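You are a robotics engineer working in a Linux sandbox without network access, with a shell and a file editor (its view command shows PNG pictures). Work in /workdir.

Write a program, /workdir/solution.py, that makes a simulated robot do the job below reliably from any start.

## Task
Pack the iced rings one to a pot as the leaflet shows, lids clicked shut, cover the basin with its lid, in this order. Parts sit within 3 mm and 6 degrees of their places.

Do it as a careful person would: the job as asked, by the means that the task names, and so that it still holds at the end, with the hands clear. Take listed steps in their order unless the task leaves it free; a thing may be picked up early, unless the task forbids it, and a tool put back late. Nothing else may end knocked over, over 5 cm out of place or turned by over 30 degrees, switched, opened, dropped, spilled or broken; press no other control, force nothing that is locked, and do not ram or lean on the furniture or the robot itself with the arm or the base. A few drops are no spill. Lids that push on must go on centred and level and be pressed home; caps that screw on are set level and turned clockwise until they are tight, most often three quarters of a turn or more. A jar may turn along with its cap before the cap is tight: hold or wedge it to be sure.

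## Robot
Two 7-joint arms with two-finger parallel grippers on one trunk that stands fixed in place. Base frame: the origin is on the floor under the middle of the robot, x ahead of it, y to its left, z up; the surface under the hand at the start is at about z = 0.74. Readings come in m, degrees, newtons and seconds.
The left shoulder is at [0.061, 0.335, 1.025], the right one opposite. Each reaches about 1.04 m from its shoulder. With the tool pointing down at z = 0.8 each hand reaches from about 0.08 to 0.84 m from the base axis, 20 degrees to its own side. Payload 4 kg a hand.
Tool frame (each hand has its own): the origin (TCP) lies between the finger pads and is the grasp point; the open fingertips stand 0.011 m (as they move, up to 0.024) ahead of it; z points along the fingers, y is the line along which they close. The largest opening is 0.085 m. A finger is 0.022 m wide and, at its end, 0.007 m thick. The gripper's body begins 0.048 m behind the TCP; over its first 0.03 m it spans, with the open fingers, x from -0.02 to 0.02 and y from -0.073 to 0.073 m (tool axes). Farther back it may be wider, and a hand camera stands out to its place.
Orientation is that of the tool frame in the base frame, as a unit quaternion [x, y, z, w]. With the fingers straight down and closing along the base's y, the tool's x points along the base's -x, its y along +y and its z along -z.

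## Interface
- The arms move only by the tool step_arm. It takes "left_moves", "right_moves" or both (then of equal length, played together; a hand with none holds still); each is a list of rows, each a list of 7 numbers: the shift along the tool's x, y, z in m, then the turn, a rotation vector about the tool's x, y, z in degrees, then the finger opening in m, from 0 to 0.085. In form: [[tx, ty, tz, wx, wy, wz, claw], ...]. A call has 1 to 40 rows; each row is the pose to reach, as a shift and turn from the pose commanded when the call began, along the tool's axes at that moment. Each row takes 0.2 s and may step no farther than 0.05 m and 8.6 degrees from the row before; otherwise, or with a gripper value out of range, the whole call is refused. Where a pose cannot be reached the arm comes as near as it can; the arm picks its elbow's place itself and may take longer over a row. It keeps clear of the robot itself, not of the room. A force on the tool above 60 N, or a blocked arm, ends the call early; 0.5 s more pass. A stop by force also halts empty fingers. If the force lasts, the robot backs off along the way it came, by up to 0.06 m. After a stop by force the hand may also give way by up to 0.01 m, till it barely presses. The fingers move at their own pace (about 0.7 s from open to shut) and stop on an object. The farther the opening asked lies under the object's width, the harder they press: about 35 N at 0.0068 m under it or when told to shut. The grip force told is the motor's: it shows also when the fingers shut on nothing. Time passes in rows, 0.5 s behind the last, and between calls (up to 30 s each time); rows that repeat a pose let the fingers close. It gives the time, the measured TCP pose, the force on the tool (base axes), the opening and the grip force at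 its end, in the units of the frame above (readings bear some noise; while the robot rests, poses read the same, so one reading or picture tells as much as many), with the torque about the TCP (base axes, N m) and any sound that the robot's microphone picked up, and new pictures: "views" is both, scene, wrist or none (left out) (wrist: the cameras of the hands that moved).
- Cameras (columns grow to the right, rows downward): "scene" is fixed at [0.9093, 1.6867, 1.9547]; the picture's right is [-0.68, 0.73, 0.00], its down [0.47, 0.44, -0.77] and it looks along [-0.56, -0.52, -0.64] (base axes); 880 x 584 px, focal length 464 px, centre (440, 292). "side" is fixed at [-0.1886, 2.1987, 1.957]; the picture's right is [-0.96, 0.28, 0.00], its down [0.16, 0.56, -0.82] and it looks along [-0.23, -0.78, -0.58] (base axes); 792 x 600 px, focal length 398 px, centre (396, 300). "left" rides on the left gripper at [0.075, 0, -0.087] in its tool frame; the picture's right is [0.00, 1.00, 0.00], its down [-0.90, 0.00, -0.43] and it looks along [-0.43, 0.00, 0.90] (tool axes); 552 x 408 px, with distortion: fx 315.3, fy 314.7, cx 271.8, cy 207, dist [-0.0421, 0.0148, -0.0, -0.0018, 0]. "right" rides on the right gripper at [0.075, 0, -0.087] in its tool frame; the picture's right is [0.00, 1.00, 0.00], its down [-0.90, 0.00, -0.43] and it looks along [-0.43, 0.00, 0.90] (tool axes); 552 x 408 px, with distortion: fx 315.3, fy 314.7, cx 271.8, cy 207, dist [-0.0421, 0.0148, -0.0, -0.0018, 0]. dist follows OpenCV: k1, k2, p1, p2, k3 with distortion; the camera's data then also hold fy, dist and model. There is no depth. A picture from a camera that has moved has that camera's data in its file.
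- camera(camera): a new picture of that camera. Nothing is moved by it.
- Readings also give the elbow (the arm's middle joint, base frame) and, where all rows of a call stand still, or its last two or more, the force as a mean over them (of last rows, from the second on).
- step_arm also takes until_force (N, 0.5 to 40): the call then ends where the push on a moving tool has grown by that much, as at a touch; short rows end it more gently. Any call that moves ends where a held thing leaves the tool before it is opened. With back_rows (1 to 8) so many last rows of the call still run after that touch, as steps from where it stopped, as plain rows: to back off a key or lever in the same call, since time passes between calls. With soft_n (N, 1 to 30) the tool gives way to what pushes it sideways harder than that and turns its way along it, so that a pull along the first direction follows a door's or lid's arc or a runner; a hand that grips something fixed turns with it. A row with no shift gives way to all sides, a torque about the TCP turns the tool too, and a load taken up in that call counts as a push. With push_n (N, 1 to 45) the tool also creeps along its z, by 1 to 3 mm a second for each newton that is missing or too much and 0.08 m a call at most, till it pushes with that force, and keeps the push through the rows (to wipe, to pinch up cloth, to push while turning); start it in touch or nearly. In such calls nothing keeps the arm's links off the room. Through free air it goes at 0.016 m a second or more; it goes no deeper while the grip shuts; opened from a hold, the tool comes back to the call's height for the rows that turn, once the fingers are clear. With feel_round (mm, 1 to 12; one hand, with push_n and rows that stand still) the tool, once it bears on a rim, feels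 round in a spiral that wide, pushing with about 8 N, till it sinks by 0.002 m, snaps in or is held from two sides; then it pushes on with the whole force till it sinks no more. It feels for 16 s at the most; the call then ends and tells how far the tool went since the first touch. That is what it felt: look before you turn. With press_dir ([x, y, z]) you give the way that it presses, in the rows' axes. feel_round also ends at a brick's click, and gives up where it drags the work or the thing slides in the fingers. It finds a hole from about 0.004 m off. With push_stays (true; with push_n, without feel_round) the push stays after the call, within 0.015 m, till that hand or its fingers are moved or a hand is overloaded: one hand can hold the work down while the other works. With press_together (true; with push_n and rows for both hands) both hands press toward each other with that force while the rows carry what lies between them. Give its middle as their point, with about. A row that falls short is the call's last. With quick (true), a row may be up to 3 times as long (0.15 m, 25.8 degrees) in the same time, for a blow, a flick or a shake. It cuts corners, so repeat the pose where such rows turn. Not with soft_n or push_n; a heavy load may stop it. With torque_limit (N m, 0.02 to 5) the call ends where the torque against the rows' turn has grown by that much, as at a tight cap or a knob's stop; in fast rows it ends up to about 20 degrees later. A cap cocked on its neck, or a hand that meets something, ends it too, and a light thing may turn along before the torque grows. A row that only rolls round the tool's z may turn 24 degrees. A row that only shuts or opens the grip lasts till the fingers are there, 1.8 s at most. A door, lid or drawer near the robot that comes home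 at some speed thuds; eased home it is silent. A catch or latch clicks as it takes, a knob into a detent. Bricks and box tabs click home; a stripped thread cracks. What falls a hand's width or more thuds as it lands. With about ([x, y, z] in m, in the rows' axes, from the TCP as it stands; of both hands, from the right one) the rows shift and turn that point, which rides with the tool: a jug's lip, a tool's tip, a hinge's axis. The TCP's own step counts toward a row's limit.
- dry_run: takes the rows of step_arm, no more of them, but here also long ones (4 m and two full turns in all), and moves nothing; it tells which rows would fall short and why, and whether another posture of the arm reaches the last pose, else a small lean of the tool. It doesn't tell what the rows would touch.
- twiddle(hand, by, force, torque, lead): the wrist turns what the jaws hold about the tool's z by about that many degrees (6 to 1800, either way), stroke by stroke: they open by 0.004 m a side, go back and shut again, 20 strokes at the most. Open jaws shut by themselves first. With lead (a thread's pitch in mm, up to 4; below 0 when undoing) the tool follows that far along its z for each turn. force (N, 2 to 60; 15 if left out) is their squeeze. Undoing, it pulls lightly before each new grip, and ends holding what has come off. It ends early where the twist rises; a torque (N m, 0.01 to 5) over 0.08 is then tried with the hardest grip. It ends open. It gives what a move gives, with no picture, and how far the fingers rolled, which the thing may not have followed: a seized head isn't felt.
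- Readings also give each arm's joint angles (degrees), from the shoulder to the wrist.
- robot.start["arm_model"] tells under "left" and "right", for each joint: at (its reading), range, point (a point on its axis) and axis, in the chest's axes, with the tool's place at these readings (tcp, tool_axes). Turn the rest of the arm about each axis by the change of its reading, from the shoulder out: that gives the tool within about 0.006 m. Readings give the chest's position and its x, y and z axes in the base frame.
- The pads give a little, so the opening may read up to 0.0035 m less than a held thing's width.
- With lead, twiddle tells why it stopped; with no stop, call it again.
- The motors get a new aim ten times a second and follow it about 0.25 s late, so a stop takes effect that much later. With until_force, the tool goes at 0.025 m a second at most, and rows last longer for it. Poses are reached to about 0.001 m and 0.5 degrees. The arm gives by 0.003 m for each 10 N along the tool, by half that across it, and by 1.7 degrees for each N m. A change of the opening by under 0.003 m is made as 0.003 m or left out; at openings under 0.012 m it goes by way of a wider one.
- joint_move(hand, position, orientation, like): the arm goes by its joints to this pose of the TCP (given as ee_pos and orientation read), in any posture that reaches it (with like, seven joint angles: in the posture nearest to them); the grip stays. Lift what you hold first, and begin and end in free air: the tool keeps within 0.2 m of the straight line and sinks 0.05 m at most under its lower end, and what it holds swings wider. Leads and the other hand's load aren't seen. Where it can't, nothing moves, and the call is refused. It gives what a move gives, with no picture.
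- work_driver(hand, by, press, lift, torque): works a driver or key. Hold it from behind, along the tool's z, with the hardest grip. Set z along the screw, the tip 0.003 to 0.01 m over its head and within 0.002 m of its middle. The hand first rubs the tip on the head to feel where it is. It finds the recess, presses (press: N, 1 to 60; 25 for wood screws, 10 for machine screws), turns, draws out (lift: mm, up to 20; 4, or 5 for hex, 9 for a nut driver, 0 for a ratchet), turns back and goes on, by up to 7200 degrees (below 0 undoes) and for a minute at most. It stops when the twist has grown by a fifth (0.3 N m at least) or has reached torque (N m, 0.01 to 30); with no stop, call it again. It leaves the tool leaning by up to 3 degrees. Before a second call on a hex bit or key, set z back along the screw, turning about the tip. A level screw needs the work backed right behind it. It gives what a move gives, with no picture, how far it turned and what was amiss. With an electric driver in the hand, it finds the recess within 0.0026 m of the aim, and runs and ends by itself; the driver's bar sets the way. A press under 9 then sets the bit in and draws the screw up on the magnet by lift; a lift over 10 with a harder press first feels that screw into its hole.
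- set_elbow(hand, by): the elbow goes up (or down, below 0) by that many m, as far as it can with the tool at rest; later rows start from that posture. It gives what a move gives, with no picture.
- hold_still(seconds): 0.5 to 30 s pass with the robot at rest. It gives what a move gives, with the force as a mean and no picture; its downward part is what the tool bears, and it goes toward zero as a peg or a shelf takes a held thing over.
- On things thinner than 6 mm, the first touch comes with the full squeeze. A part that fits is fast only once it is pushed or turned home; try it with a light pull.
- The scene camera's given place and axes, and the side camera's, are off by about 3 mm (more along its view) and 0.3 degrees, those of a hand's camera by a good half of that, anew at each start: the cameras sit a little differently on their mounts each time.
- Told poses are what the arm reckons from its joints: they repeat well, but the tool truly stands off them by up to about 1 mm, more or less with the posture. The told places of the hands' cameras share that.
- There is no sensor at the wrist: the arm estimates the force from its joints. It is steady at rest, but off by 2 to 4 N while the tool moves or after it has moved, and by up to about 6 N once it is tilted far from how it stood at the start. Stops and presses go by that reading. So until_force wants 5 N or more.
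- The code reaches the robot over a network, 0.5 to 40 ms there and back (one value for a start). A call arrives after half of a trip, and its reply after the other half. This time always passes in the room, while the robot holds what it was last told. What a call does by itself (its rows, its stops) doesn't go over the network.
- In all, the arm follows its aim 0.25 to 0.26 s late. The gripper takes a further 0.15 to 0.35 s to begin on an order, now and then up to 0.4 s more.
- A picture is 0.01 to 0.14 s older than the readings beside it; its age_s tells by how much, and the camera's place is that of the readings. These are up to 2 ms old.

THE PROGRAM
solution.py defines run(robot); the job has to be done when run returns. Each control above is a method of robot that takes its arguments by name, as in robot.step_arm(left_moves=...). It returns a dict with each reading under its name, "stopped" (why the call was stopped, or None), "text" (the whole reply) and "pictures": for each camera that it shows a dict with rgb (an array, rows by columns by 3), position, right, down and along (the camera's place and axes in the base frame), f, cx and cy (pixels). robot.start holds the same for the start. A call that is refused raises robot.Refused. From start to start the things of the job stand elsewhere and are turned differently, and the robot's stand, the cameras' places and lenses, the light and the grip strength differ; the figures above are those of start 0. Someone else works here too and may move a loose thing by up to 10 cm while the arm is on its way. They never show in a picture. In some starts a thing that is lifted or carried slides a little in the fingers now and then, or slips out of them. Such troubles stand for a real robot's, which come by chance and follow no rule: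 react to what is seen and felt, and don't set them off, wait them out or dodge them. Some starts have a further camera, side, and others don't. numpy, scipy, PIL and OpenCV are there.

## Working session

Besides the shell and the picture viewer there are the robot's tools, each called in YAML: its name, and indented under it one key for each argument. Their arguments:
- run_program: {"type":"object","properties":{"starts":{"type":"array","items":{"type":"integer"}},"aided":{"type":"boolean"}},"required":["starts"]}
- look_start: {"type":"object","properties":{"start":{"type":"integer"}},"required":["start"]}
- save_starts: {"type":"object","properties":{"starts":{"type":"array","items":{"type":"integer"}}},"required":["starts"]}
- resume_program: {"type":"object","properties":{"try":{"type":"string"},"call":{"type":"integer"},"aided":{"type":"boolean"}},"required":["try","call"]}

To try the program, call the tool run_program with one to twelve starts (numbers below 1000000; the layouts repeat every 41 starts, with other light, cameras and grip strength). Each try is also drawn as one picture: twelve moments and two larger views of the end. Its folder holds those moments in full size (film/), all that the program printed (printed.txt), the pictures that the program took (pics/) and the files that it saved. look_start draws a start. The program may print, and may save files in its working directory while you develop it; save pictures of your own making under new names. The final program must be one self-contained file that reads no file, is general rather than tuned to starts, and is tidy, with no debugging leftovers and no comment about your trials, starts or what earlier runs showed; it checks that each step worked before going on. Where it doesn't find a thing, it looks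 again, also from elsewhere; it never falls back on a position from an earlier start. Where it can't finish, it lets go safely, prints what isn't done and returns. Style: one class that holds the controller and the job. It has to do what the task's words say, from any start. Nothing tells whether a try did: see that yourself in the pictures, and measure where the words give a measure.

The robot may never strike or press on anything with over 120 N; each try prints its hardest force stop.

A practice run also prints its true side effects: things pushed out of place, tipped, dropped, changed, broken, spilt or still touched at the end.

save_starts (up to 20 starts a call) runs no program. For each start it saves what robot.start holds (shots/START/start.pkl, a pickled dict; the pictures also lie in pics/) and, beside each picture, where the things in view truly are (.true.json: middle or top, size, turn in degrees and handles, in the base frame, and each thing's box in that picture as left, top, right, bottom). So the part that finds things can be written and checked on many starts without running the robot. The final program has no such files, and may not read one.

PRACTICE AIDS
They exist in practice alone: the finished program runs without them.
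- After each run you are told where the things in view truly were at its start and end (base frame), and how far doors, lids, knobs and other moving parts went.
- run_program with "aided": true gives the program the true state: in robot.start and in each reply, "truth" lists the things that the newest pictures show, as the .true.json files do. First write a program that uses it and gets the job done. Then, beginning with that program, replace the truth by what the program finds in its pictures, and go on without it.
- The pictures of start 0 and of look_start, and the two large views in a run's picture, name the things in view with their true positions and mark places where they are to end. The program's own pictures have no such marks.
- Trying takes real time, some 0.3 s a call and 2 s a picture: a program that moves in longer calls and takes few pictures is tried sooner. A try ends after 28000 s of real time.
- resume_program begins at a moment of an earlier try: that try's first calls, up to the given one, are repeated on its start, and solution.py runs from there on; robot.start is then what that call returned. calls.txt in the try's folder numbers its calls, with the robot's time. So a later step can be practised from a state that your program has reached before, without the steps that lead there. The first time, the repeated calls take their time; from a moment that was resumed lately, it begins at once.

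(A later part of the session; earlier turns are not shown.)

View /workdir/v/a.png

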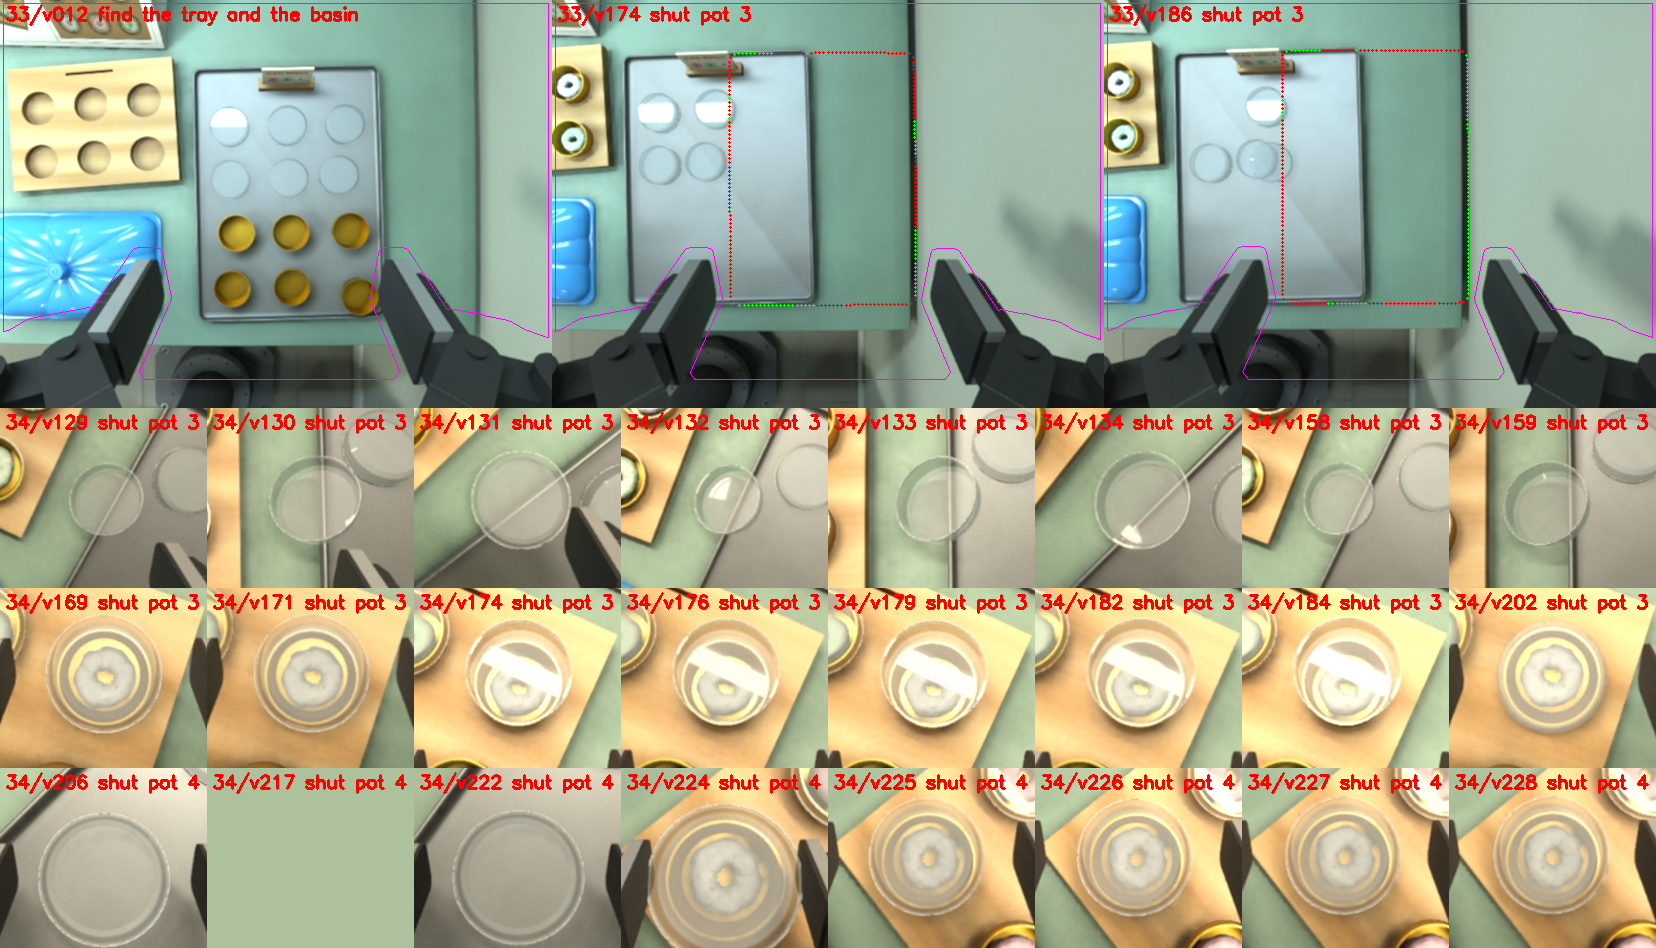

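```bash
cd /workdir && ls && wc -l src/*.py && cat build.sh && cat src/p1_head.py
```

```text
bak
build.sh
dev
pics
runs
shots
solution.py
src
start0
v
  223 src/p1_head.py
  202 src/p2_control.py
  198 src/p3_vision.py
  200 src/p4_find.py
  428 src/p5_job.py
 1251 total
#!/bin/bash
cd /workdir; cat src/p1_head.py src/p2_control.py src/p3_vision.py src/p4_find.py src/p5_job.py > dev/clean.py
if [ "$1" = clean ]; then cp dev/clean.py solution.py; else cat dev/clean.py dev/wrap.py $1 > solution.py; fi
python3 -c "exec(open('/workdir/solution.py').read())" && wc -l solution.py
"""Packs the iced rings into lidded pots on the filling board, sets the sign up and covers the basin.

Everything is located with the two hand cameras, by fitting the things' edges to the pictures.
Poses are 4 x 4 matrices in the base frame; lengths are in metres and angles in degrees.
A hand's pose has its origin at the TCP, x towards the camera and z from the fingers to the wrist.
"""
import itertools
from functools import partial
from types import SimpleNamespace

import cv2
import numpy as np
from numpy.linalg import inv, norm
from scipy.optimize import least_squares
from scipy.spatial.transform import Rotation

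UP = np.array([0.0, 0.0, 1.0])


def pose(position=(0, 0, 0), yaw=0.0, pitch=0.0):
    matrix = np.eye(4)
    matrix[:3, :3] = Rotation.from_euler("ZY", [yaw, -pitch], degrees=True).as_matrix()
    matrix[:3, 3] = position
    return matrix


def nudged(matrix, shift, turn=(0, 0, 0)):
    """The pose shifted, and turned about its own origin by a rotation vector, both in outer axes."""
    result = matrix.copy()
    result[:3, 3] += shift
    result[:3, :3] = Rotation.from_rotvec(turn).as_matrix() @ matrix[:3, :3]
    return result


def change(start, goal):
    """The shift and the turn that nudge one pose to another."""
    return goal[:3, 3] - start[:3, 3], Rotation.from_matrix(goal[:3, :3] @ start[:3, :3].T).as_rotvec()


def apply(matrix, points):
    return np.asarray(points, float) @ matrix[:3, :3].T + matrix[:3, 3]


def yaw_of(matrix):
    return np.degrees(np.arctan2(-matrix[0, 1], matrix[1, 1]))


def apart(a, b):
    """The level distance between two poses."""
    return norm(a[:2, 3] - b[:2, 3])


def loop(half_x, half_y, radius, z, colour, at=(0, 0), foot=(0, 0), spacing=0.003):
    """Edge points round a level rounded rectangle, in which the colour mix is higher than outside.

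    foot (outwards, upwards) leads to the lower edge of the wall, which is the outline where the wall shows.
    Each row holds five vectors: point, foot point, outward normal, tangent and colour mix.
    """
    rows = []
    for quarter in range(4):
        a, b = (half_x, half_y) if quarter % 2 == 0 else (half_y, half_x)
        count = int(2 * (b - radius) / spacing)
        part = [(a, (b - radius) * (2 * (i + 0.5) / count - 1), 1, 0) for i in range(count)]
        count = int(np.pi / 2 * radius / spacing)
        for angle in (np.arange(count) + 0.5) / max(count, 1) * np.pi / 2:
            c, s = np.cos(angle), np.sin(angle)
            part.append((a - radius + radius * c, b - radius + radius * s, c, s))
        turn = pose(yaw=90 * quarter)[:3, :3]
        for x, y, c, s in part:
            point, normal = turn @ [x, y, z] + [*at, 0], turn @ [c, s, 0]
            rows.append([point, point + foot[0] * normal + foot[1] * UP, normal, np.cross(UP, normal), colour])
    return np.array(rows)


def circle(radius, z, colour, at=(0, 0), foot=(0, 0), spacing=0.003):
    return loop(radius, radius, radius, z, colour, at, foot, spacing)


def sides(rows):
    """A loop's far, left, near and right side."""
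    quarter = np.rint(np.arctan2(rows[:, 2, 1], rows[:, 2, 0]) / (np.pi / 2)) % 4
    return [rows[quarter == index] for index in range(4)]


def upright(rows):
    """Level edges stood up to face the robot, so that their x points up."""
    return np.concatenate([apply(pose(pitch=90), rows[:, :4]), rows[:, 4:]], axis=1)


def shape(*parts, contrast, needs, slack=1.0, rough=0.0, hints=()):
    """Edges to fit, with the least step in colour that counts and the share of each part that has to be found.

    slack (pixels) and rough (metres) tell how far a found edge may lie from the model's.
    Hints are edges that help the fit where they are found, but need not be.
    """
    rows = np.vstack([*parts, *hints])
    labels = np.repeat(np.arange(len(parts) + len(hints)), [len(part) for part in (*parts, *hints)])
    return SimpleNamespace(**dict(zip(("points", "feet", "normals", "tangents", "colours"), rows.swapaxes(0, 1))),
                           parts=[labels == index for index in range(len(parts))],
                           contrast=contrast, needs=needs, slack=slack, rough=rough)


def hoop(radius, z, count, tube=0.0):
    """A circle that shows as an edge however its thing lies; with a tube, the edge lies that far to its side."""
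    rows = circle(radius, z, UP, spacing=6.28 * radius / count)
    return SimpleNamespace(points=rows[:, 0], tangents=rows[:, 3], tube=tube)


def block(half_x, half_y, radius, top, wall=None, at=(0, 0)):
    """An upright prism on a rounded rectangle, or the wall of that thickness round it."""
    return SimpleNamespace(half=np.array([half_x, half_y]), radius=radius, top=top, wall=wall, at=at)


def outside(solid, points):
    """How far points lie outside a block, sideways; below 0 within it."""
    corner = np.abs(points[..., :2] - solid.at) - solid.half + solid.radius
    distance = norm(np.maximum(corner, 0), axis=-1) + np.minimum(corner.max(-1), 0) - solid.radius
    return distance if solid.wall is None else np.maximum(-distance, distance - solid.wall)


def fingertip(opening):
    """How far the fingertips stand ahead of the TCP."""
    return 0.011 + 0.055 * (np.sqrt(1 - ((opening / 2 - 0.007) / 0.055) ** 2) - 0.766)


def gripper(opening):
    """The corners of the gripper's convex parts: pad, link and knuckle on either side."""
    half, tip = opening / 2, fingertip(opening)
    parts = [(0.011, [(half + y, z - tip) for y in (0, 0.007) for z in (0, 0.038)]),
             (0.0135, [(half + y, z - tip) for y, z in ((0, 0.04), (0.013, 0.035), (0.032, 0.047), (0.032, 0.056))]),
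             (0.02, [(half + 0.002, 0.04 - tip), (half + 0.014, 0.044 - tip), (0.012, 0.06), (0.07, 0.055)])]
    return [np.array([(x, side * y, z) for x in (-width, width) for y, z in outline])
            for width, outline in parts for side in (-1, 1)]


# The robot and the table.
FLIP = np.diag([1.0, -1.0, -1.0, 1.0])
SHOULDER = {"left": np.array([0.061, 0.335, 1.025]), "right": np.array([0.061, -0.335, 1.025])}
OTHER = {"left": "right", "right": "left"}
REST = {"left": pose((0.46, 0.40, 1.09), 0, 10), "right": pose((0.46, -0.22, 1.09), 0, 10)}
PARKED = {"left": REST["left"], "right": pose((0.58, 0.0, 1.05), 25, 10)}
ELBOW_UP, ELBOW_IN = [0, 15, 0, 100, 0, 55, 0], [80, 31, 101, 93, -34, 83, 21]
WRIST = np.array([0, 0, 0.3095])
REACH = (0.29, 0.725)
CAMERA, SIGHT = np.array([0.075, 0, 0.087]), np.array([-0.43, 0, -0.903])
OPEN = 0.085
TABLE = 0.74
HEADROOM = 0.818

# The leaflet: the wells in the board's frame, with the ring that each is to get, and the sign's slot.
WELLS = [(x, y) for x in (0.03, -0.05) for y in (0.08, 0, -0.08)]
ICING = ["pink", "green", "white", "white", "pink", "green"]
WELL_DEPTH = 0.010
POT_FLOOR, LID_TOP, COVER_SEAT = 0.0035, 0.036, -0.001
SLOT = (0.078, 0)

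# Colour mixes (red, green, blue) that set a thing off from what lies round it.
WOOD, DARK, AMBER, CREAM = (1, -0.3, -0.4), (-0.6, -0.4, 0), (0.45, 0, -1), (0.7, 0.5, -0.2)

BOARD_EDGES = sides(loop(0.092, 0.125, 0, 0, WOOD, spacing=0.005))
SLOT_EDGES = loop(0.0019, 0.0355, 0, 0, DARK, at=SLOT)
WELL_EDGES = [circle(0.0255, 0, DARK, at=well, spacing=0.004) for well in WELLS]
SIGN_EDGES = sides(loop(0.0015, 0.035, 0, 0, CREAM, spacing=0.001))
POT_EDGES = np.vstack([circle(0.0261, 0, AMBER, foot=(-0.0035, -0.025)), circle(0.0249, 0, (-0.3, -0.7, 0))])
ROUND = range(0, 360, 10)

# The kinds of things. height: of the origin over what the thing stands on; floor: height of what it offers
# to stand on, from its origin; yaws: how it may lie; turns: those that leave it the same; flats: the ways
# that the fingers fit it; depth: of the fingertips under the origin; gap, width, squeeze: finger openings.
BOARD = SimpleNamespace(
    name="board", height=0.017, floor=0, yaws=range(-30, 31, 3), solids=[block(0.092, 0.125, 0, 0)])
TRAY = SimpleNamespace(
    name="tray", height=0.010, floor=-0.006, yaws=range(-30, 31, 3),
    model=shape(loop(0.190, 0.139, 0.0106, 0, (0.6, -1, 0), spacing=0.006), contrast=2, needs=0.4, slack=1.5),
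    solids=[block(0.182, 0.131, 0.004, 0.002, wall=0.008), block(0.011, 0.045, 0, 0.008, at=(0.164, 0))])
BASIN = SimpleNamespace(
    name="basin", height=0.0564, floor=-0.0534, yaws=range(0, 180, 3),
    model=shape(*sides(loop(0.1382, 0.0867, 0.0213, 0, (0, -0.5, -0.5), spacing=0.005)),
                contrast=2, needs=0.5, slack=1.5),
    solids=[block(0.126, 0.078, 0.02, 0.002, wall=0.03), block(0.119, 0.073, 0.02, -0.010, wall=0.01),
            block(0.113, 0.068, 0.02, -0.024, wall=0.01), block(0.106, 0.064, 0.015, -0.038, wall=0.01)])
COVER = SimpleNamespace(
    name="basin lid", height=0.0044, yaws=range(0, 180, 3), turns=(0, 180), flats=range(0, 180, 15),
    model=shape(*sides(loop(0.1345, 0.0835, 0.0206, 0, (-1, 0, 1), spacing=0.005)),
                contrast=4, needs=0.5, slack=2),
    solids=[block(0.1345, 0.0835, 0.02, 0.008), block(0.11, 0.06, 0.02, 0.024), block(0.013, 0.013, 0.013, 0.043)],
    pitches=(24, 16, 8, 32), depth=-0.030, gap=0.045, width=0.026, squeeze=0.018)
SIGN = SimpleNamespace(
    name="sign", kept=0.164, height=0.060, yaws=range(-30, 31, 3), turns=(0,), flats=(0,),
    model=shape(*SIGN_EDGES, contrast=3, needs=0.6), solids=[block(0.003, 0.035, 0, 0)],
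    pitches=(52, 47, 57, 62), depth=0.030, gap=OPEN, width=0.070, squeeze=0.067)
POT = SimpleNamespace(
    name="pot", kept=-0.1, height=0.025, yaws=(0,), turns=ROUND, flats=(0,),
    model=shape(POT_EDGES, contrast=2.5, needs=0.5, slack=1.5),
    hoops=[hoop(0.0255, 0, 28), hoop(0.0226, -0.0238, 12)], steepest=100, likeness=0.42,
    solids=[block(0.0263, 0.0263, 0.0263, 0)],
    pitches=(30, 36, 24, 42, 18, 48, 12), depth=0.008, waist=0.001, gap=0.066, width=0.0515, squeeze=0.048)
LID = SimpleNamespace(
    name="lid", kept=0.05, height=0.016, yaws=(0,), turns=ROUND, flats=(0,),
    model=shape(circle(0.0258, 0, (0.33, 0.33, 0.33), foot=(0.001, -0.012)), contrast=1, needs=0.6, slack=2),
    hoops=[hoop(0.0258, 0, 20), hoop(0.0295, -0.006, 12), hoop(0.0295, -0.016, 12)], steepest=45, likeness=0.32,
    solids=[block(0.0295, 0.0295, 0.0295, 0)],
    pitches=(36, 30, 42, 24, 48), depth=0.012, waist=0.010, gap=0.070, width=0.0592, squeeze=0.054)
RING = SimpleNamespace(
    name="ring", kept=0, height=0.008, yaws=(0,), turns=ROUND, flats=(0,),
    model=shape(circle(0.018, 0, (1, 0.3, -0.7), spacing=0.002), contrast=4, needs=0.65, slack=1, rough=0.001),
    hoops=[hoop(0.011, 0.002, 24, tube=0.007), hoop(0.011, 0.002, 12, tube=-0.0062)], steepest=90, likeness=0.66,
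    solids=[block(0.0185, 0.0185, 0.0185, 0.007)],
    pitches=(24, 30, 18, 36, 12, 42), depth=0.004, waist=0, gap=0.047, width=0.0365, squeeze=0.0335)

# How things look over the board.
EMPTY_POT = shape(np.vstack([POT_EDGES, circle(0.0225, -0.0225, (-0.65, 1, 0))]), contrast=1.5, needs=0.45, slack=1.5)
RING_IN_POT = shape(circle(0.0182, 0, (-0.7, -0.2, 1), spacing=0.002), contrast=3, needs=0.6, slack=1.5, rough=0.0012)
LID_ON_POT = shape(circle(0.0295, -0.006, (-0.6, 0, 1), foot=(0, -0.01)), contrast=2, needs=0.5, slack=2)
SLOT_ALONE = shape(SLOT_EDGES, contrast=3, needs=0.5, slack=1.5)
SIGN_TOP = sides(loop(0.0015, 0.035, 0, 0, (0, 0.3, 0.7), spacing=0.001))
SIGN_FACE = shape(SIGN_TOP[2], *[upright(circle(0.0083, 0.0015, colour, at=(-0.0322, y), spacing=0.001))
                                 for y, colour in ((0.0195, (0.6, -1, 0.4)), (0, (-1, 1, 0)))],
                  hints=SIGN_TOP[1::2], contrast=1, needs=0.5, slack=1.5)
KNOB = shape(circle(0.0118, 0.041, (0.3, 0.5, 0.2), spacing=0.0015), contrast=2, needs=0.5, slack=1, rough=0.001)
COVER_ASKEW = SimpleNamespace(**{**vars(COVER), "model": KNOB, "depth": -0.034})
```

```bash
cd /workdir && cat src/p2_control.py src/p3_vision.py
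```

```text
class Packer:
    """The controller and the job."""

    def __init__(self, robot):
        self.robot = robot
        self.state = robot.start
        self.aim = {hand: self.tool(hand) for hand in SHOULDER}
        self.opening = dict.fromkeys(SHOULDER, OPEN)
        self.mount = dict.fromkeys(SHOULDER, np.eye(4))
        self.busy = None
        self.load = None
        self.last_seen = np.eye(4)
        self.taken = []
        self.clicks = 0
        self.things = []
        self.board = self.tray = self.basin = self.cover = None
        self.rightmost = -0.37
        self.setbacks = 0
        self.chance = np.random.default_rng(0)

    # ------------------------------------------------------------------ moving

    def tool(self, hand):
        turn = Rotation.from_quat(self.state[hand + "_orientation"]).as_rotvec()
        return nudged(np.eye(4), self.state[hand + "_ee_pos"], turn) @ FLIP

    @staticmethod
    def within_reach(hand, tool):
        """The pose, shifted level as far as the wrist needs it."""
        arm = apply(tool, WRIST) - SHOULDER[hand]
        length = np.sqrt(max(np.clip(norm(arm), *REACH) ** 2 - arm[2] ** 2, 0))
        return nudged(tool, [*(arm[:2] * (length / norm(arm[:2]) - 1)), 0])

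    def move(self, hand, *way, opening=None, look=False, stride=0.04, settle=3, **options):
        """Leads the hand through the poses, easing in and out of each; returns the view at the end if asked."""
        self.opening[hand] = self.opening[hand] if opening is None else opening
        poses, start = [], self.aim[hand]
        for goal in way:
            shift, turn = change(start, goal)
            count = int(np.ceil(np.pi / 2 * max(norm(shift) / stride, np.degrees(norm(turn)) / 8) - 0.01))
            shares = (1 - np.cos(np.pi * np.arange(1, count + 1) / max(count, 1))) / 2
            poses += [self.within_reach(hand, nudged(start, share * shift, share * turn)) for share in shares]
            start = goal
        poses += [poses[-1] if poses else self.aim[hand]] * settle
        while poses:
            rows, poses = poses[:40], poses[40:]
            self.play(hand, rows, views="wrist" if look and not poses else "none", **options)
            if self.state["stopped"]:
                break
        if look:
            picture = self.state["pictures"].get(hand) or self.robot.camera(camera=hand)["pictures"][hand]
            return self.make_view(hand, picture)
        return None

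    def play(self, hand, poses, **options):
        """Sends one call of rows, keeps track of the commanded pose and checks that all went as asked."""
        axes = (self.aim[hand] @ FLIP)[:3, :3]
        steps = [change(self.aim[hand], goal) for goal in poses]
        rows = [[*map(float, shift @ axes), *map(float, np.degrees(turn @ axes)), float(self.opening[hand])]
                for shift, turn in steps]
        self.state = self.robot.step_arm(**{hand + "_moves": rows}, **options)
        shift, turn = change(poses[-1], self.tool(hand))
        trust = 1 if self.state["stopped"] or norm(shift) > 0.002 else 0.4
        self.aim[hand] = nudged(poses[-1], trust * shift, trust * turn)
        self.clicks += "snap" in self.state["text"]
        if self.load and self.state[hand + "_finger_force"] < 1.5:
            self.last_seen, self.load = self.tool(hand) @ self.load.held, None
            raise RuntimeError("the load has left the fingers")
        if "out of reach" in self.state["text"]:
            raise RuntimeError(f"the {hand} hand fell short")
        if self.state["stopped"] and "push_n" not in options and "as much as was asked" not in self.state["stopped"]:
            raise RuntimeError(f"the {hand} hand was stopped")

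    def lower(self, hand, goal, look=False, force=7, stride=0.006):
        """Moves level to the goal and then down to it, but stops at a touch."""
        above = nudged(goal, (self.aim[hand][2, 3] - goal[2, 3]) * UP)
        return self.move(hand, above, goal, look=look, stride=stride, until_force=force)

    def short_of(self, hand, goal):
        return self.tool(hand)[2, 3] - goal[2, 3]

    def rise(self, hand, by, **options):
        return self.move(hand, nudged(self.aim[hand], by * UP), stride=0.02, **options)

    def travel(self, hand, goal, **options):
        """Takes the hand up and over everything, to the goal or, if that is low, to the place above it."""
        if self.busy != hand or (hand == "right" and self.swings_out(goal)):
            self.engage(hand)
        hang = 0.03
        if self.load:
            tool = self.aim[hand]
            hang = tool[2, 3] - (tool @ self.load.held)[2, 3] + self.load.thing.kind.height
        way = [nudged(end, max(0, HEADROOM + hang - end[2, 3]) * UP) for end in (self.aim[hand], goal)]
        return self.move(hand, *way, settle=4, **options)

    def swings_out(self, goal):
        """Whether the right elbow might come near the wall on the way to the goal."""
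        now, then = (self.bearing("right", end[:3, 3]) for end in (self.aim["right"], goal))
        return then < 25 and (now > max(20, then + 15) or self.state["right_elbow"][1] < SHOULDER["right"][1])

    def park(self):
        if self.busy:
            self.travel(self.busy, PARKED[self.busy])
            self.busy = None

    def engage(self, hand):
        """Readies both arms for one's work. The right one works with its elbow inwards, away from the wall."""
        self.park()
        self.unfold(OTHER[hand], ELBOW_UP)
        self.unfold(hand, ELBOW_IN if hand == "right" else ELBOW_UP)
        self.busy = hand

    def unfold(self, hand, posture):
        """Brings the arm, from free air, to its rest pose, if it can in a posture like that one."""
        goal = REST[hand] @ FLIP
        try:
            self.state = self.robot.joint_move(hand=hand, position=goal[:3, 3].tolist(), like=posture,
                                               orientation=Rotation.from_matrix(goal[:3, :3]).as_quat().tolist())
            self.aim[hand] = self.tool(hand)
        except self.robot.Refused:
            self.move(hand, REST[hand])

    @staticmethod
    def bearing(hand, point):
        return np.degrees(np.arctan2(*(point - SHOULDER[hand])[1::-1]))

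    def overlook(self, hand, point, distance, yaw=0.0, pitch=25.5):
        """A view of the point, with the point clear above the fingers in the picture."""
        turn = pose(yaw=yaw, pitch=pitch)
        camera = CAMERA + distance * SIGHT + [0.1 * distance, 0, 0]
        opening = None if self.load and self.load.hand == hand else OPEN
        return self.travel(hand, nudged(turn, point - apply(turn, camera)), opening=opening, look=True)

    # ------------------------------------------------------------------ planning grips

    @staticmethod
    def grip(kind, pitch, flat):
        """The hand's pose in the frame of the thing that it holds."""
        tip, turn = fingertip(kind.width), pose(yaw=flat, pitch=pitch)
        middle = apply(turn, [-0.011 * min(1, pitch / 40), 0, -tip])
        lowest = apply(turn, [-0.011, 0, -tip])
        return nudged(turn, [-middle[0], -middle[1], -lowest[2] - kind.depth])

    @staticmethod
    def touching(tool, point):
        """The pose shifted so that the lowest edge of the shut fingertips is at the point."""
        return nudged(tool, point - apply(tool, [-0.011, 0, -fingertip(0)]))

    def clearance(self, tools, opening, ignore):
        """For each pose, the least distance between the gripper and the known things."""
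        points = [a + share * (b - a) for part in gripper(opening) for a, b in itertools.combinations(part, 2)
                  if a[0] == b[0] or a[1] == b[1] for share in (0, 0.33, 0.67, 1)]
        points += [(0.04 * np.cos(a), 0.04 * np.sin(a), z) for a in np.radians(ROUND[::2]) for z in (0.075, 0.1)]
        points = np.unique(np.round(points, 5), axis=0)
        points = np.array([apply(tool, points) for tool in tools])
        least = np.full(len(tools), 0.02)
        for thing in self.things:
            if thing is ignore or apart(thing.place, tools[0]) > 0.14 + norm(thing.kind.solids[0].half):
                continue
            local = apply(inv(thing.place), points)
            for solid in thing.kind.solids:
                aside, above = outside(solid, local), local[..., 2] - solid.top
                gap = np.hypot(np.maximum(aside, 0), np.maximum(above, 0)) + np.minimum(np.maximum(aside, above), 0)
                least = np.minimum(least, gap.min(1))
        return least

    def best_turn(self, hand, thing, place, grip):
        """The cost and the pose of the easiest way to hold a thing at that place."""
        options, spare = [], 0.002 if self.load else 0.012
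        for turn in thing.kind.turns:
            turned = place @ pose(yaw=turn)
            tool = turned @ grip
            wrist = apply(tool, WRIST)
            twist = (yaw_of(tool) - self.bearing(hand, place[:3, 3]) + 180) % 360 - 180
            if (REACH[0] + spare < norm(wrist - SHOULDER[hand]) < REACH[1] - spare and abs(twist) < 85
                    and wrist[1] > self.rightmost):
                options.append((twist, turned, tool))
        if not options:
            return np.inf, None
        twists, places, tools = zip(*options)
        tightness = np.maximum(0.007 - self.clearance(tools, thing.kind.gap, thing), 0)
        costs = (np.array(twists) / 40) ** 2 + (tightness / 0.002) ** 2
        costs += 0.5 * self.setbacks * self.chance.random(len(costs))
        return costs.min(), places[costs.argmin()]

    def plan(self, things, goal, usual_hand):
        """Chooses the thing, the hand and the grip with which one of the things gets to the goal most easily."""
        kind, best, least = things[0].kind, None, np.inf
        for hand, (rank, pitch), flat in itertools.product(
                sorted(SHOULDER, key=lambda hand: hand != usual_hand), enumerate(kind.pitches), kind.flats):
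            grip, cost = self.grip(kind, pitch, flat), 0.3 * rank + 8 * (hand != usual_hand)
            if cost < least and goal is not None:
                cost += self.best_turn(hand, things[0], goal, grip)[0]
            for thing in things:
                if cost < least:
                    more, place = self.best_turn(hand, thing, thing.place, grip)
                    if cost + more < least:
                        best, least = SimpleNamespace(thing=thing, hand=hand, grip=grip, place=place), cost + more
        if best is None:
            raise RuntimeError(f"no hand reaches both the {kind.name} and its place")
        return best

    # ------------------------------------------------------------------ pictures

    def make_view(self, hand, picture):
        """The picture with its camera's pose and a mask of the pixels that the fingers leave free."""
        axes = np.array([picture["right"], picture["down"], picture["along"]], float).T
        told = nudged(np.eye(4), picture["position"], Rotation.from_matrix(axes).as_rotvec())
        view = SimpleNamespace(
            hand=hand, told=told, camera=told @ self.mount[hand], tool=self.tool(hand),
            image=cv2.GaussianBlur(picture["rgb"].astype(np.float32), (0, 0), 0.7),
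            free=np.zeros(picture["rgb"].shape[:2], np.uint8),
            focal=np.array([picture["f"], picture.get("fy", picture["f"])]),
            centre=np.array([picture["cx"], picture["cy"]]), lens=picture.get("dist", np.zeros(5)))
        view.free[3:-28, 3:-3] = 1
        return self.hiding(view, [apply(view.tool, part) for part in gripper(self.state[hand + "_width"])])

    @staticmethod
    def unmasked(view):
        return SimpleNamespace(**{**vars(view), "free": np.ones_like(view.free)})

    def hiding(self, view, bodies, margin=5):
        """The view without the pixels of these convex bodies."""
        free = view.free.copy()
        for points in bodies:
            hull = cv2.convexHull(self.project(view, points).clip(-3000, 3000).astype(np.int32))
            cv2.fillConvexPoly(free, hull, 0)
            cv2.polylines(free, [hull], True, 0, 2 * margin)
        return SimpleNamespace(**{**vars(view), "free": free})

    @staticmethod
    def body(kind, place):
        solid = kind.solids[0]
        outline = loop(*solid.half, solid.radius, solid.top, UP, foot=(0, -solid.top - kind.height), spacing=0.004)
        return apply(place, np.vstack(outline[:, :2]))

    @staticmethod
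    def project(view, points, camera=None):
        camera = view.camera if camera is None else camera
        local = (points - camera[:3, 3]) @ camera[:3, :3]
        depth = np.maximum(local[..., 2], 1e-3)
        x, y = (local[..., 0] / depth).clip(-3, 3), (local[..., 1] / depth).clip(-3, 3)
        k1, k2, p1, p2 = view.lens[:4]
        r = x * x + y * y
        gain = 1 + k1 * r + k2 * r * r
        bent = [x * gain + 2 * p1 * x * y + p2 * (r + 2 * x * x), y * gain + p1 * (r + 2 * y * y) + 2 * p2 * x * y]
        return np.stack(bent, -1) * view.focal + view.centre

    @staticmethod
    def sample(image, pixels):
        pixels = pixels.astype(np.float32)
        return cv2.remap(image, pixels[..., 0], pixels[..., 1], cv2.INTER_LINEAR)

    def edges(self, view, model, place, reach):
        """Seeks each of the model's edge points across its edge, within reach pixels."""
        points = apply(place, model.points)
        pixels = self.project(view, points)
        along = self.project(view, points + 1e-4 * model.tangents @ place[:3, :3].T) - pixels
        along /= norm(along, axis=1, keepdims=True) + 1e-12
        out = np.c_[-along[:, 1], along[:, 0]]
        feet = self.project(view, apply(place, model.feet))
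        lower = (((feet - pixels) * out).sum(1) > 0)[:, None]
        pixels = np.where(lower, feet, pixels)
        steps = np.arange(-reach - 1.5, reach + 1.51, 0.5)
        track = pixels[:, None] + steps[None, :, None] * out[:, None]
        profile = np.mean([self.sample(view.image, track + k * along[:, None]) for k in (-2, -1, 0, 1, 2)], 0)
        profile = np.einsum("nsc,nc->ns", profile, model.colours)
        fall = (profile[:, :-4] - profile[:, 4:]) / 2
        rows, best = np.arange(len(points)), fall[:, 1:-1].argmax(1) + 1
        before, peak, after = fall[rows, best - 1], fall[rows, best], fall[rows, best + 1]
        offset = steps[best + 2] + 0.25 * np.clip((before - after) / np.minimum(before - 2 * peak + after, -1e-6), -1, 1)
        shown = self.sample(view.free, pixels[None])[0] > 0
        found = shown & (peak > model.contrast) & (peak >= np.maximum(before, after))
        found &= self.sample(view.free, (pixels + offset[:, None] * out)[None])[0] > 0
        return SimpleNamespace(points=np.where(lower, model.feet, model.points), out=out, offset=offset,
                               pixels=pixels + offset[:, None] * out, shown=shown, found=found)

    def misfit(self, view, edges, place, camera=None):
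        error = ((self.project(view, apply(place, edges.points), camera) - edges.pixels) * edges.out).sum(1)
        return error[edges.found]

    def fit(self, view, model, place, free="xyw", reach=8):
        """Refines a pose along the free axes (x, y, z and turns u, v, w about them).

        Tells the share of the model's edge that shows, and the share of that which the picture bears out.
        """
        scale = np.array([axis in free for axis in "xyzuvw"]) * [1e-3, 1e-3, 1e-3, 1e-2, 1e-2, 1e-2]
        basis = np.diag(scale)[scale > 0]
        rough = model.rough * view.focal[0] / norm((place - view.camera)[:3, 3])

        def changed(values):
            return nudged(place, *np.split(values @ basis, 2))

        for width in [w for w in (24, 14, 8, 5) if w <= reach] + [3, 2]:
            edges = self.edges(view, model, place, width + rough)
            if edges.found.sum() >= 8:
                place = changed(least_squares(
                    lambda values: np.r_[self.misfit(view, edges, changed(values)), 0.1 * values],
                    np.zeros(len(basis)), loss="cauchy", f_scale=0.25 * width * model.slack + rough, max_nfev=20).x)
        edges = self.edges(view, model, place, 3 + rough)
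        borne_out = edges.found & (np.abs(edges.offset) < model.slack + rough)
        support = min([borne_out[part & edges.shown].mean() for part in model.parts
                       if edges.shown[part].sum() >= min(12, part.sum())], default=0.0)
        return SimpleNamespace(place=place, shown=edges.shown.mean(), support=support, good=support >= model.needs,
                               overall=borne_out.mean())

    def search(self, view, model, near, radius, yaws=(0,), count=1, blur=1.0):
        """The level poses within the radius at which the picture's edges match the model best."""
        cell, size = 0.0015, norm(model.points[:, :2], axis=1).max()
        half, margin = int((radius + size) / cell) + 2, int(size / cell) + 2
        xs = np.arange(-half, half + 1) * cell
        grid = np.stack([*np.meshgrid(xs, xs, indexing="ij"), np.zeros((len(xs),) * 2)], -1)
        pixels = self.project(view, grid + near[:3, 3] + np.median(model.points[:, 2]) * UP)
        plan = cv2.GaussianBlur(self.sample(view.image, pixels), (0, 0), blur)
        free = cv2.erode(self.sample(view.free, pixels), np.ones((5, 5), np.uint8))
        fields = []
        for colour in np.unique(model.colours, axis=0):
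            slope = np.stack(np.gradient(plan @ colour.astype(np.float32)), -1)
            slope *= (free / np.sqrt((slope ** 2).sum(-1) + (model.contrast / blur) ** 2))[..., None]
            fields.append(((model.colours == colour).all(1), slope.astype(np.float32)))
        scores = []
        for yaw in yaws:
            turn, score = pose(yaw=yaw)[:2, :2], 0
            for chosen, slope in fields:
                kernel = np.zeros((2 * margin + 1, 2 * margin + 1, 2), np.float32)
                cells = np.rint(model.points[chosen, :2] @ turn.T / cell).astype(int) + margin
                np.add.at(kernel, tuple(cells.T), -model.normals[chosen, :2] @ turn.T / len(model.points))
                score = score + cv2.matchTemplate(slope, kernel, cv2.TM_CCORR)
            scores.append(score)
        score, best_yaw = np.max(scores, 0), np.argmax(scores, 0)
        grid = grid[margin:-margin, margin:-margin]
        score[norm(grid, axis=-1) > radius] = -1
        places = []
        while len(places) < count and score.max() > 0.1:
            peak = np.unravel_index(score.argmax(), score.shape)
            places.append(pose(near[:3, 3] + grid[peak], yaws[best_yaw[peak]]))
            score[norm(grid - grid[peak], axis=-1) < min(size, 0.03)] = -1
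        return places

    def outline(self, view, circles, poses):
        """For each pose (position and rotation vector), a hoop's pixels and its normals there as complex numbers."""
        turns = Rotation.from_rotvec(poses[:, 3:]).as_matrix().swapaxes(1, 2)
        points = poses[:, None, :3] + circles.points @ turns
        pixels = self.project(view, points) @ [1, 1j]
        out = 1j * (self.project(view, points + 1e-4 * circles.tangents @ turns) @ [1, 1j] - pixels)
        out *= np.sign((out.conj() * (pixels - pixels.mean(1, keepdims=True))).real) / (np.abs(out) + 1e-12)
        pixels += out * circles.tube * view.focal[0] / norm(points - view.camera[:3, 3], axis=-1)
        return np.stack([pixels.real, pixels.imag], -1), -np.sign(circles.tube) * out if circles.tube else out ** 2

    def unexplained(self, view, kind):
        """The directions of those edges in the view that no known thing accounts for.

        A ring is paler than what lies round it, a pot is amber, and a lid is a faint line on grey.
        """
        free, palest = view.free.copy(), view.image.min(2, keepdims=True)
        if kind is RING:
            image, grain = palest, 32
        elif kind is POT:
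            image, grain = view.image, 8
            free &= cv2.dilate((image @ [1, 1, -2] > 0.5 * image.sum(2)).astype(np.uint8), np.ones((7, 7)))
        else:
            image, grain = view.image - cv2.GaussianBlur(view.image, (0, 0), 1), 0.5
            free &= cv2.dilate((palest > 0.55 * view.image).all(2).astype(np.uint8), np.ones((3, 3)))
        for thing in self.things:
            if thing.kind in ([RING] if kind is RING else [POT, LID]):
                poses = np.r_[change(np.eye(4), thing.place)][None]
                lines = [self.outline(view, circles, poses)[0][0] for circles in thing.kind.hoops]
                cv2.polylines(free, [line.round().astype(np.int32) for line in lines], True, 0, 3)
        down, right = np.gradient(image, axis=(0, 1))
        slope, energy = right + 1j * down, (right ** 2 + down ** 2).sum(2)
        energy = np.maximum(energy, 0.5 * cv2.dilate(energy, np.ones((3, 3)))) + grain
        field = slope.sum(2) / np.sqrt(energy) if kind is RING else (slope ** 2).sum(2) / energy
        return np.stack([field.real, field.imag], -1) * free[..., None]

    def scan(self, views, kind, near):
        """The pose, at any height and tilt, in which a thing best fits the views' unexplained edges, and how well."""
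        fields, count = [self.unexplained(view, kind) for view in views], 160000

        def likeness(poses, fields):
            scores = []
            for view, field in zip(views, fields):
                pixels, normals = map(np.hstack, zip(*[self.outline(view, circles, poses) for circles in kind.hoops]))
                scores.append((self.sample(field, pixels) @ [1, 1j] * normals.conj()).real.mean(1))
            return (np.mean(scores, 0) + np.min(scores, 0)) / (2 + (norm(poses[:, :2] - near[:2], axis=1) / 0.13) ** 2)

        tilts = np.radians(kind.steepest) * self.chance.random(count) ** 2 * np.exp(6.28j * self.chance.random(count))
        heights = TABLE + kind.height + self.chance.uniform(-0.001, 0.05, count)
        poses = np.c_[self.chance.normal(near[:2], 0.035, (count, 2)), heights, tilts.real, tilts.imag, np.zeros(count)]
        for keep, blur in (1000, 3), (500, 2.2), (200, 1.5), (60, 1), (20, 0.7), (10, 0.5), (1, 0.5):
            blurred = [cv2.GaussianBlur(field, (0, 0), blur) for field in fields]
            scores = np.hstack([likeness(poses[at:at + 1000], blurred) for at in range(0, len(poses), 1000)])
            poses = poses[np.argsort(-scores)]
            cells = np.round(poses / np.repeat([0.003, 0.3], 3) / blur)
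            poses = poses[np.sort(np.unique(cells, axis=0, return_index=True)[1])[:keep]]
            steps = self.chance.normal(0, blur * np.array([7e-4, 7e-4, 7e-4, 0.06, 0.06, 0]), (39, len(poses), 6))
            flipped = np.c_[poses[:, :3], poses[:, 3:] * (1 - np.pi / norm(poses[:, 3:], axis=1, keepdims=True))]
            poses = np.vstack([poses, *(poses + steps), *(flipped + steps)])
            poses = poses[norm(poses[:, 3:], axis=1) <= np.radians(kind.steepest)]
        return nudged(np.eye(4), poses[0, :3], poses[0, 3:]), scores.max()
```

```bash
cd /workdir && cat src/p4_find.py
```

```text
    # ------------------------------------------------------------------ finding things

    def add(self, kind, place, **traits):
        self.things.append(SimpleNamespace(**{"kind": kind, "place": place, "well": None, "icing": None, **traits}))
        return self.things[-1]

    def forget(self, things):
        self.things = [thing for thing in self.things if not any(thing is gone for gone in things)]

    def loose(self, kind):
        return [thing for thing in self.things if thing.kind is kind and thing.well is None]

    def packed(self, kind, well):
        return next((thing for thing in self.things if thing.kind is kind and thing.well == well), None)

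    def standing(self, kind, place):
        """The level pose that a thing of this kind has when it stands there."""
        floor = TABLE
        for base in (self.tray, self.basin, self.board):
            if base and base.kind is not kind:
                local, solid = apply(inv(base.place), place[:3, 3]), base.kind.solids[0]
                if (np.abs(local[:2]) < solid.half).all():
                    floor = base.place[2, 3] + base.kind.floor
        return pose([*place[:2, 3], floor + kind.height], yaw_of(place))

    def model_of(self, kind):
        if kind is not BOARD:
            return kind.model
        hollows = [edges for well, edges in zip(WELLS, WELL_EDGES) if not self.packed(POT, well)]
        hollows += [] if self.packed(SIGN, SLOT) else [SLOT_EDGES]
        return shape(*BOARD_EDGES, hints=hollows, contrast=2.5, needs=0.5, slack=2)

    def spot(self, view, kind, near, radius):
        """The pose of a large thing within the radius, if the view shows it."""
        model = self.model_of(kind)
        for guess in self.search(view, model, near, radius, kind.yaws, count=3, blur=1.5):
            seen = self.fit(view, model, guess, "xyzw")
            error = seen.place[2, 3] - near[2, 3]
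            if seen.good and seen.shown > 0.6 and abs(error) < 0.012:
                return nudged(seen.place, -error * UP)
        return None

    def find(self, kind, hand, near, radius=0.3):
        """Looks for a large thing from above, and again from other places till it shows."""
        for eye, x, y in ((hand, 0, 0), (hand, 0, 0.14), (hand, -0.12, 0), (OTHER[hand], 0, 0), (hand, 0.1, -0.06)):
            view = self.overlook(eye, np.array([near[0] + x, near[1] + y, TABLE]), 0.5)
            place = self.spot(view, kind, pose([*near[:2], TABLE + kind.height]), radius)
            if place is not None:
                return place
        raise RuntimeError(f"the {kind.name} is not to be seen")

    def shift(self, thing, place):
        """Notes a thing's new pose, and takes what is packed on the board along."""
        motion = place @ inv(thing.place)
        for one in self.things:
            if one is thing or (thing is self.board and one.well is not None):
                one.place = motion @ one.place

    def unobstructed(self, view, target=None):
        """The view without the load and the things packed on the board, but for the target."""
        bodies = [self.body(thing.kind, thing.place) for thing in self.things
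                  if thing.well is not None and thing is not target and thing.kind is not RING]
        if self.load:
            bodies.append(self.body(self.load.thing.kind, view.tool @ self.load.held))
        return self.hiding(view, bodies, margin=3)

    def still_there(self, view, thing):
        """Whether the view shows a large thing about where it was; notes its pose if so."""
        seen = self.fit(self.unobstructed(view), self.model_of(thing.kind), thing.place)
        if seen.good and apart(seen.place, thing.place) < 0.005:
            self.shift(thing, seen.place)
            return True
        return False

    def find_again(self, thing, hand):
        self.shift(thing, self.find(thing.kind, hand, thing.place[:3, 3], radius=0.15))

    def see_fingers(self, view):
        """The hand's pose as its own camera sees it, from the inner edges of the fingertips."""
        opening = self.state[view.hand + "_width"]
        tips = [sides(loop(0.009, opening / 2, 0, -fingertip(opening), WOOD, spacing=0.001))[side] for side in (1, 3)]
        seen = self.fit(self.unmasked(view), shape(*tips, contrast=4, needs=0.6, slack=1.5), view.tool, "xyz", reach=14)
        if not seen.good:
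            raise RuntimeError("the fingers are not to be seen")
        return seen.place

    def calibrate(self, hand):
        """Finds how the hand's camera sits on its mount, from three views of the board and one of the fingers."""
        model, outward = self.model_of(BOARD), 1 if hand == "left" else -1
        views, sightings = [], []
        for turn, pitch, distance in ((0, 28, 0.33), (-20, 45, 0.24), (38, 45, 0.26)):
            middle = self.board.place[:3, 3]
            view = self.overlook(hand, middle, distance, self.bearing(hand, middle) + outward * turn, pitch)
            place = self.spot(view, BOARD, self.board.place, 0.13)
            if place is None:
                self.find_again(self.board, hand)
                raise RuntimeError("the board is not where it was")
            self.shift(self.board, place)
            views.append(view)
            sightings.append(inv(view.camera) @ self.fit(view, model, place, "xyzuvw", reach=14).place)
        close = self.travel(hand, pose(middle, self.bearing(hand, middle), 33), opening=0.045, look=True)
        fingers = inv(close.camera) @ self.see_fingers(close)

        def unknowns(values):
            return (nudged(np.eye(4), values[:3] * 1e-3, values[3:6] * 1e-3),
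                    nudged(place, [*values[6:8] * 1e-3, 0], values[8] * 1e-3 * UP))

        def errors(values):
            mount, board = unknowns(values)
            changes = [change(board, view.told @ mount @ seen) for view, seen in zip(views, sightings)]
            return np.r_[values[:6] / [1.7, 1.7, 3, 5, 5, 5], (np.array(changes) / [[0.0007], [0.001]]).ravel(),
                         (inv(close.tool) @ close.told @ mount @ fingers)[1:3, 3] / [0.0003, 0.0015]]

        result = least_squares(errors, np.zeros(9))
        if np.abs(result.fun).max() > 6:
            raise RuntimeError("the views of the board disagree")
        self.mount[hand], board = unknowns(result.x)
        self.shift(self.board, board)

    def colour(self, view, place):
        """The colour of a ring or a knob, from the pixels that are not overexposed."""
        points = np.vstack([circle(radius, 0.004, UP, spacing=0.002) for radius in np.arange(0.007, 0.0165, 0.001)])
        pixels = self.sample(view.image, self.project(view, apply(place, points[:, 0]))[None])[0]
        peak = pixels.max(1)
        red, green, blue = np.log(pixels[peak <= max(245, np.percentile(peak, 15))] + 1).T
        magenta = np.median(red + blue - 2 * green)
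        warmth = np.median(red - blue)
        if abs(warmth) > 0.7:
            return "plain" if warmth > 0 else "blue"
        return "pink" if magenta > 0.12 else "green" if magenta < -0.1 else "white"

    def has_hole(self, view, place):
        """Whether what looks like a ring is darker in its middle, as the glaring floor of an empty pot is not."""
        def blue(*radii):
            points = np.vstack([circle(radius, 0.003, UP, spacing=0.001)[:, 0] for radius in radii])
            return self.sample(view.image, self.project(view, apply(place, points))[None])[..., 2]

        return np.percentile(blue(0.002, 0.003, 0.004, 0.005), 15) < 0.6 * np.percentile(blue(0.009, 0.011, 0.013), 25)

    def notice(self, view, kind, near, radius):
        """Brings the list of loose pots, lids or rings up to date with what the view shows within the radius."""
        known = [thing for thing in self.loose(kind) if apart(thing.place, near) < radius]
        guesses = [thing.place for thing in known]
        guesses += self.search(view, kind.model, self.standing(kind, near), radius, count=10)
        size, found = kind.solids[0].radius, []
        for index, guess in enumerate(guesses):
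            others = [thing for thing in self.things if thing.well is not None or thing.kind is POT is not kind]
            if any(apart(guess, thing.place) < 1.5 * size for thing in found + others):
                continue
            seen = self.fit(view, kind.model, self.standing(kind, guess), "xy")
            if seen.good and seen.shown > 0.6:
                thing = next((one for one in self.loose(kind) if apart(one.place, seen.place) < size), None)
                found.append(thing or self.add(kind, seen.place))
                found[-1].place = seen.place
                if kind is RING and seen.shown > 0.95:
                    found[-1].icing = self.colour(view, seen.place)
            elif index < len(known) and seen.shown > 0.9 and seen.support < 0.6 * kind.model.needs:
                self.forget([known[index]])
        return found

    def home(self, kind):
        """Where things of a kind are kept, and the hand on that side."""
        return (self.basin, "left") if kind is RING else (self.tray, "right")

    def gather(self, kind, icing, count):
        """The loose things of a kind; looks where they are kept, and then round about, till so many are known."""
        home, hand = self.home(kind)
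        for x, y in (0, 0), (-0.07, 0), (0.07, 0), (0, 0.12), (0, -0.12):
            if sum(thing.icing == icing for thing in self.loose(kind)) >= count:
                break
            if x == y == 0 and self.setbacks:
                self.find_again(home, hand)
            near = self.standing(kind, nudged(home.place @ pose((kind.kept, 0, 0)), (x, y, 0)))
            self.notice(self.overlook(hand, near[:3, 3], 0.27), kind, near, 0.17)
        return [thing for thing in self.loose(kind) if thing.icing == icing]

    def sight(self, hand, kind, point):
        """Scans three views of the point for a thing that is not accounted for."""
        bearing, outward = self.bearing(hand, point), 1 if hand == "left" else -1
        views = [self.overlook(hand, point, distance, bearing + outward * turn, pitch)
                 for distance, turn, pitch in ((0.27, 0, 25), (0.19, 25, 45), (0.19, -20, 12))]
        return self.scan(views, kind, point)

    def trace(self, kind):
        """The pose of a stray thing, sought round where it was last seen and round where its kind is kept."""
        home, hand = self.home(kind)
        shifts = [(0, 0, 0)] + [pose(yaw=angle)[:3, 0] * 0.09 for angle in range(0, 360, 60)]
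        best, most = None, 0.6 * kind.likeness
        for middle, shift in itertools.product((self.last_seen, home.place @ pose((kind.kept, 0, 0))), shifts):
            point = np.array([*middle[:2, 3], TABLE + 0.025]) + shift
            if point[1] > self.rightmost:
                place, likeness = self.sight(hand, kind, point)
                if likeness > most and apart(place, pose(point)) > 0.02:
                    place, likeness = max((place, likeness), self.sight(hand, kind, place[:3, 3]), key=lambda x: x[1])
                if likeness > most:
                    best, most = place, likeness
            if most > kind.likeness:
                break
        return best
```

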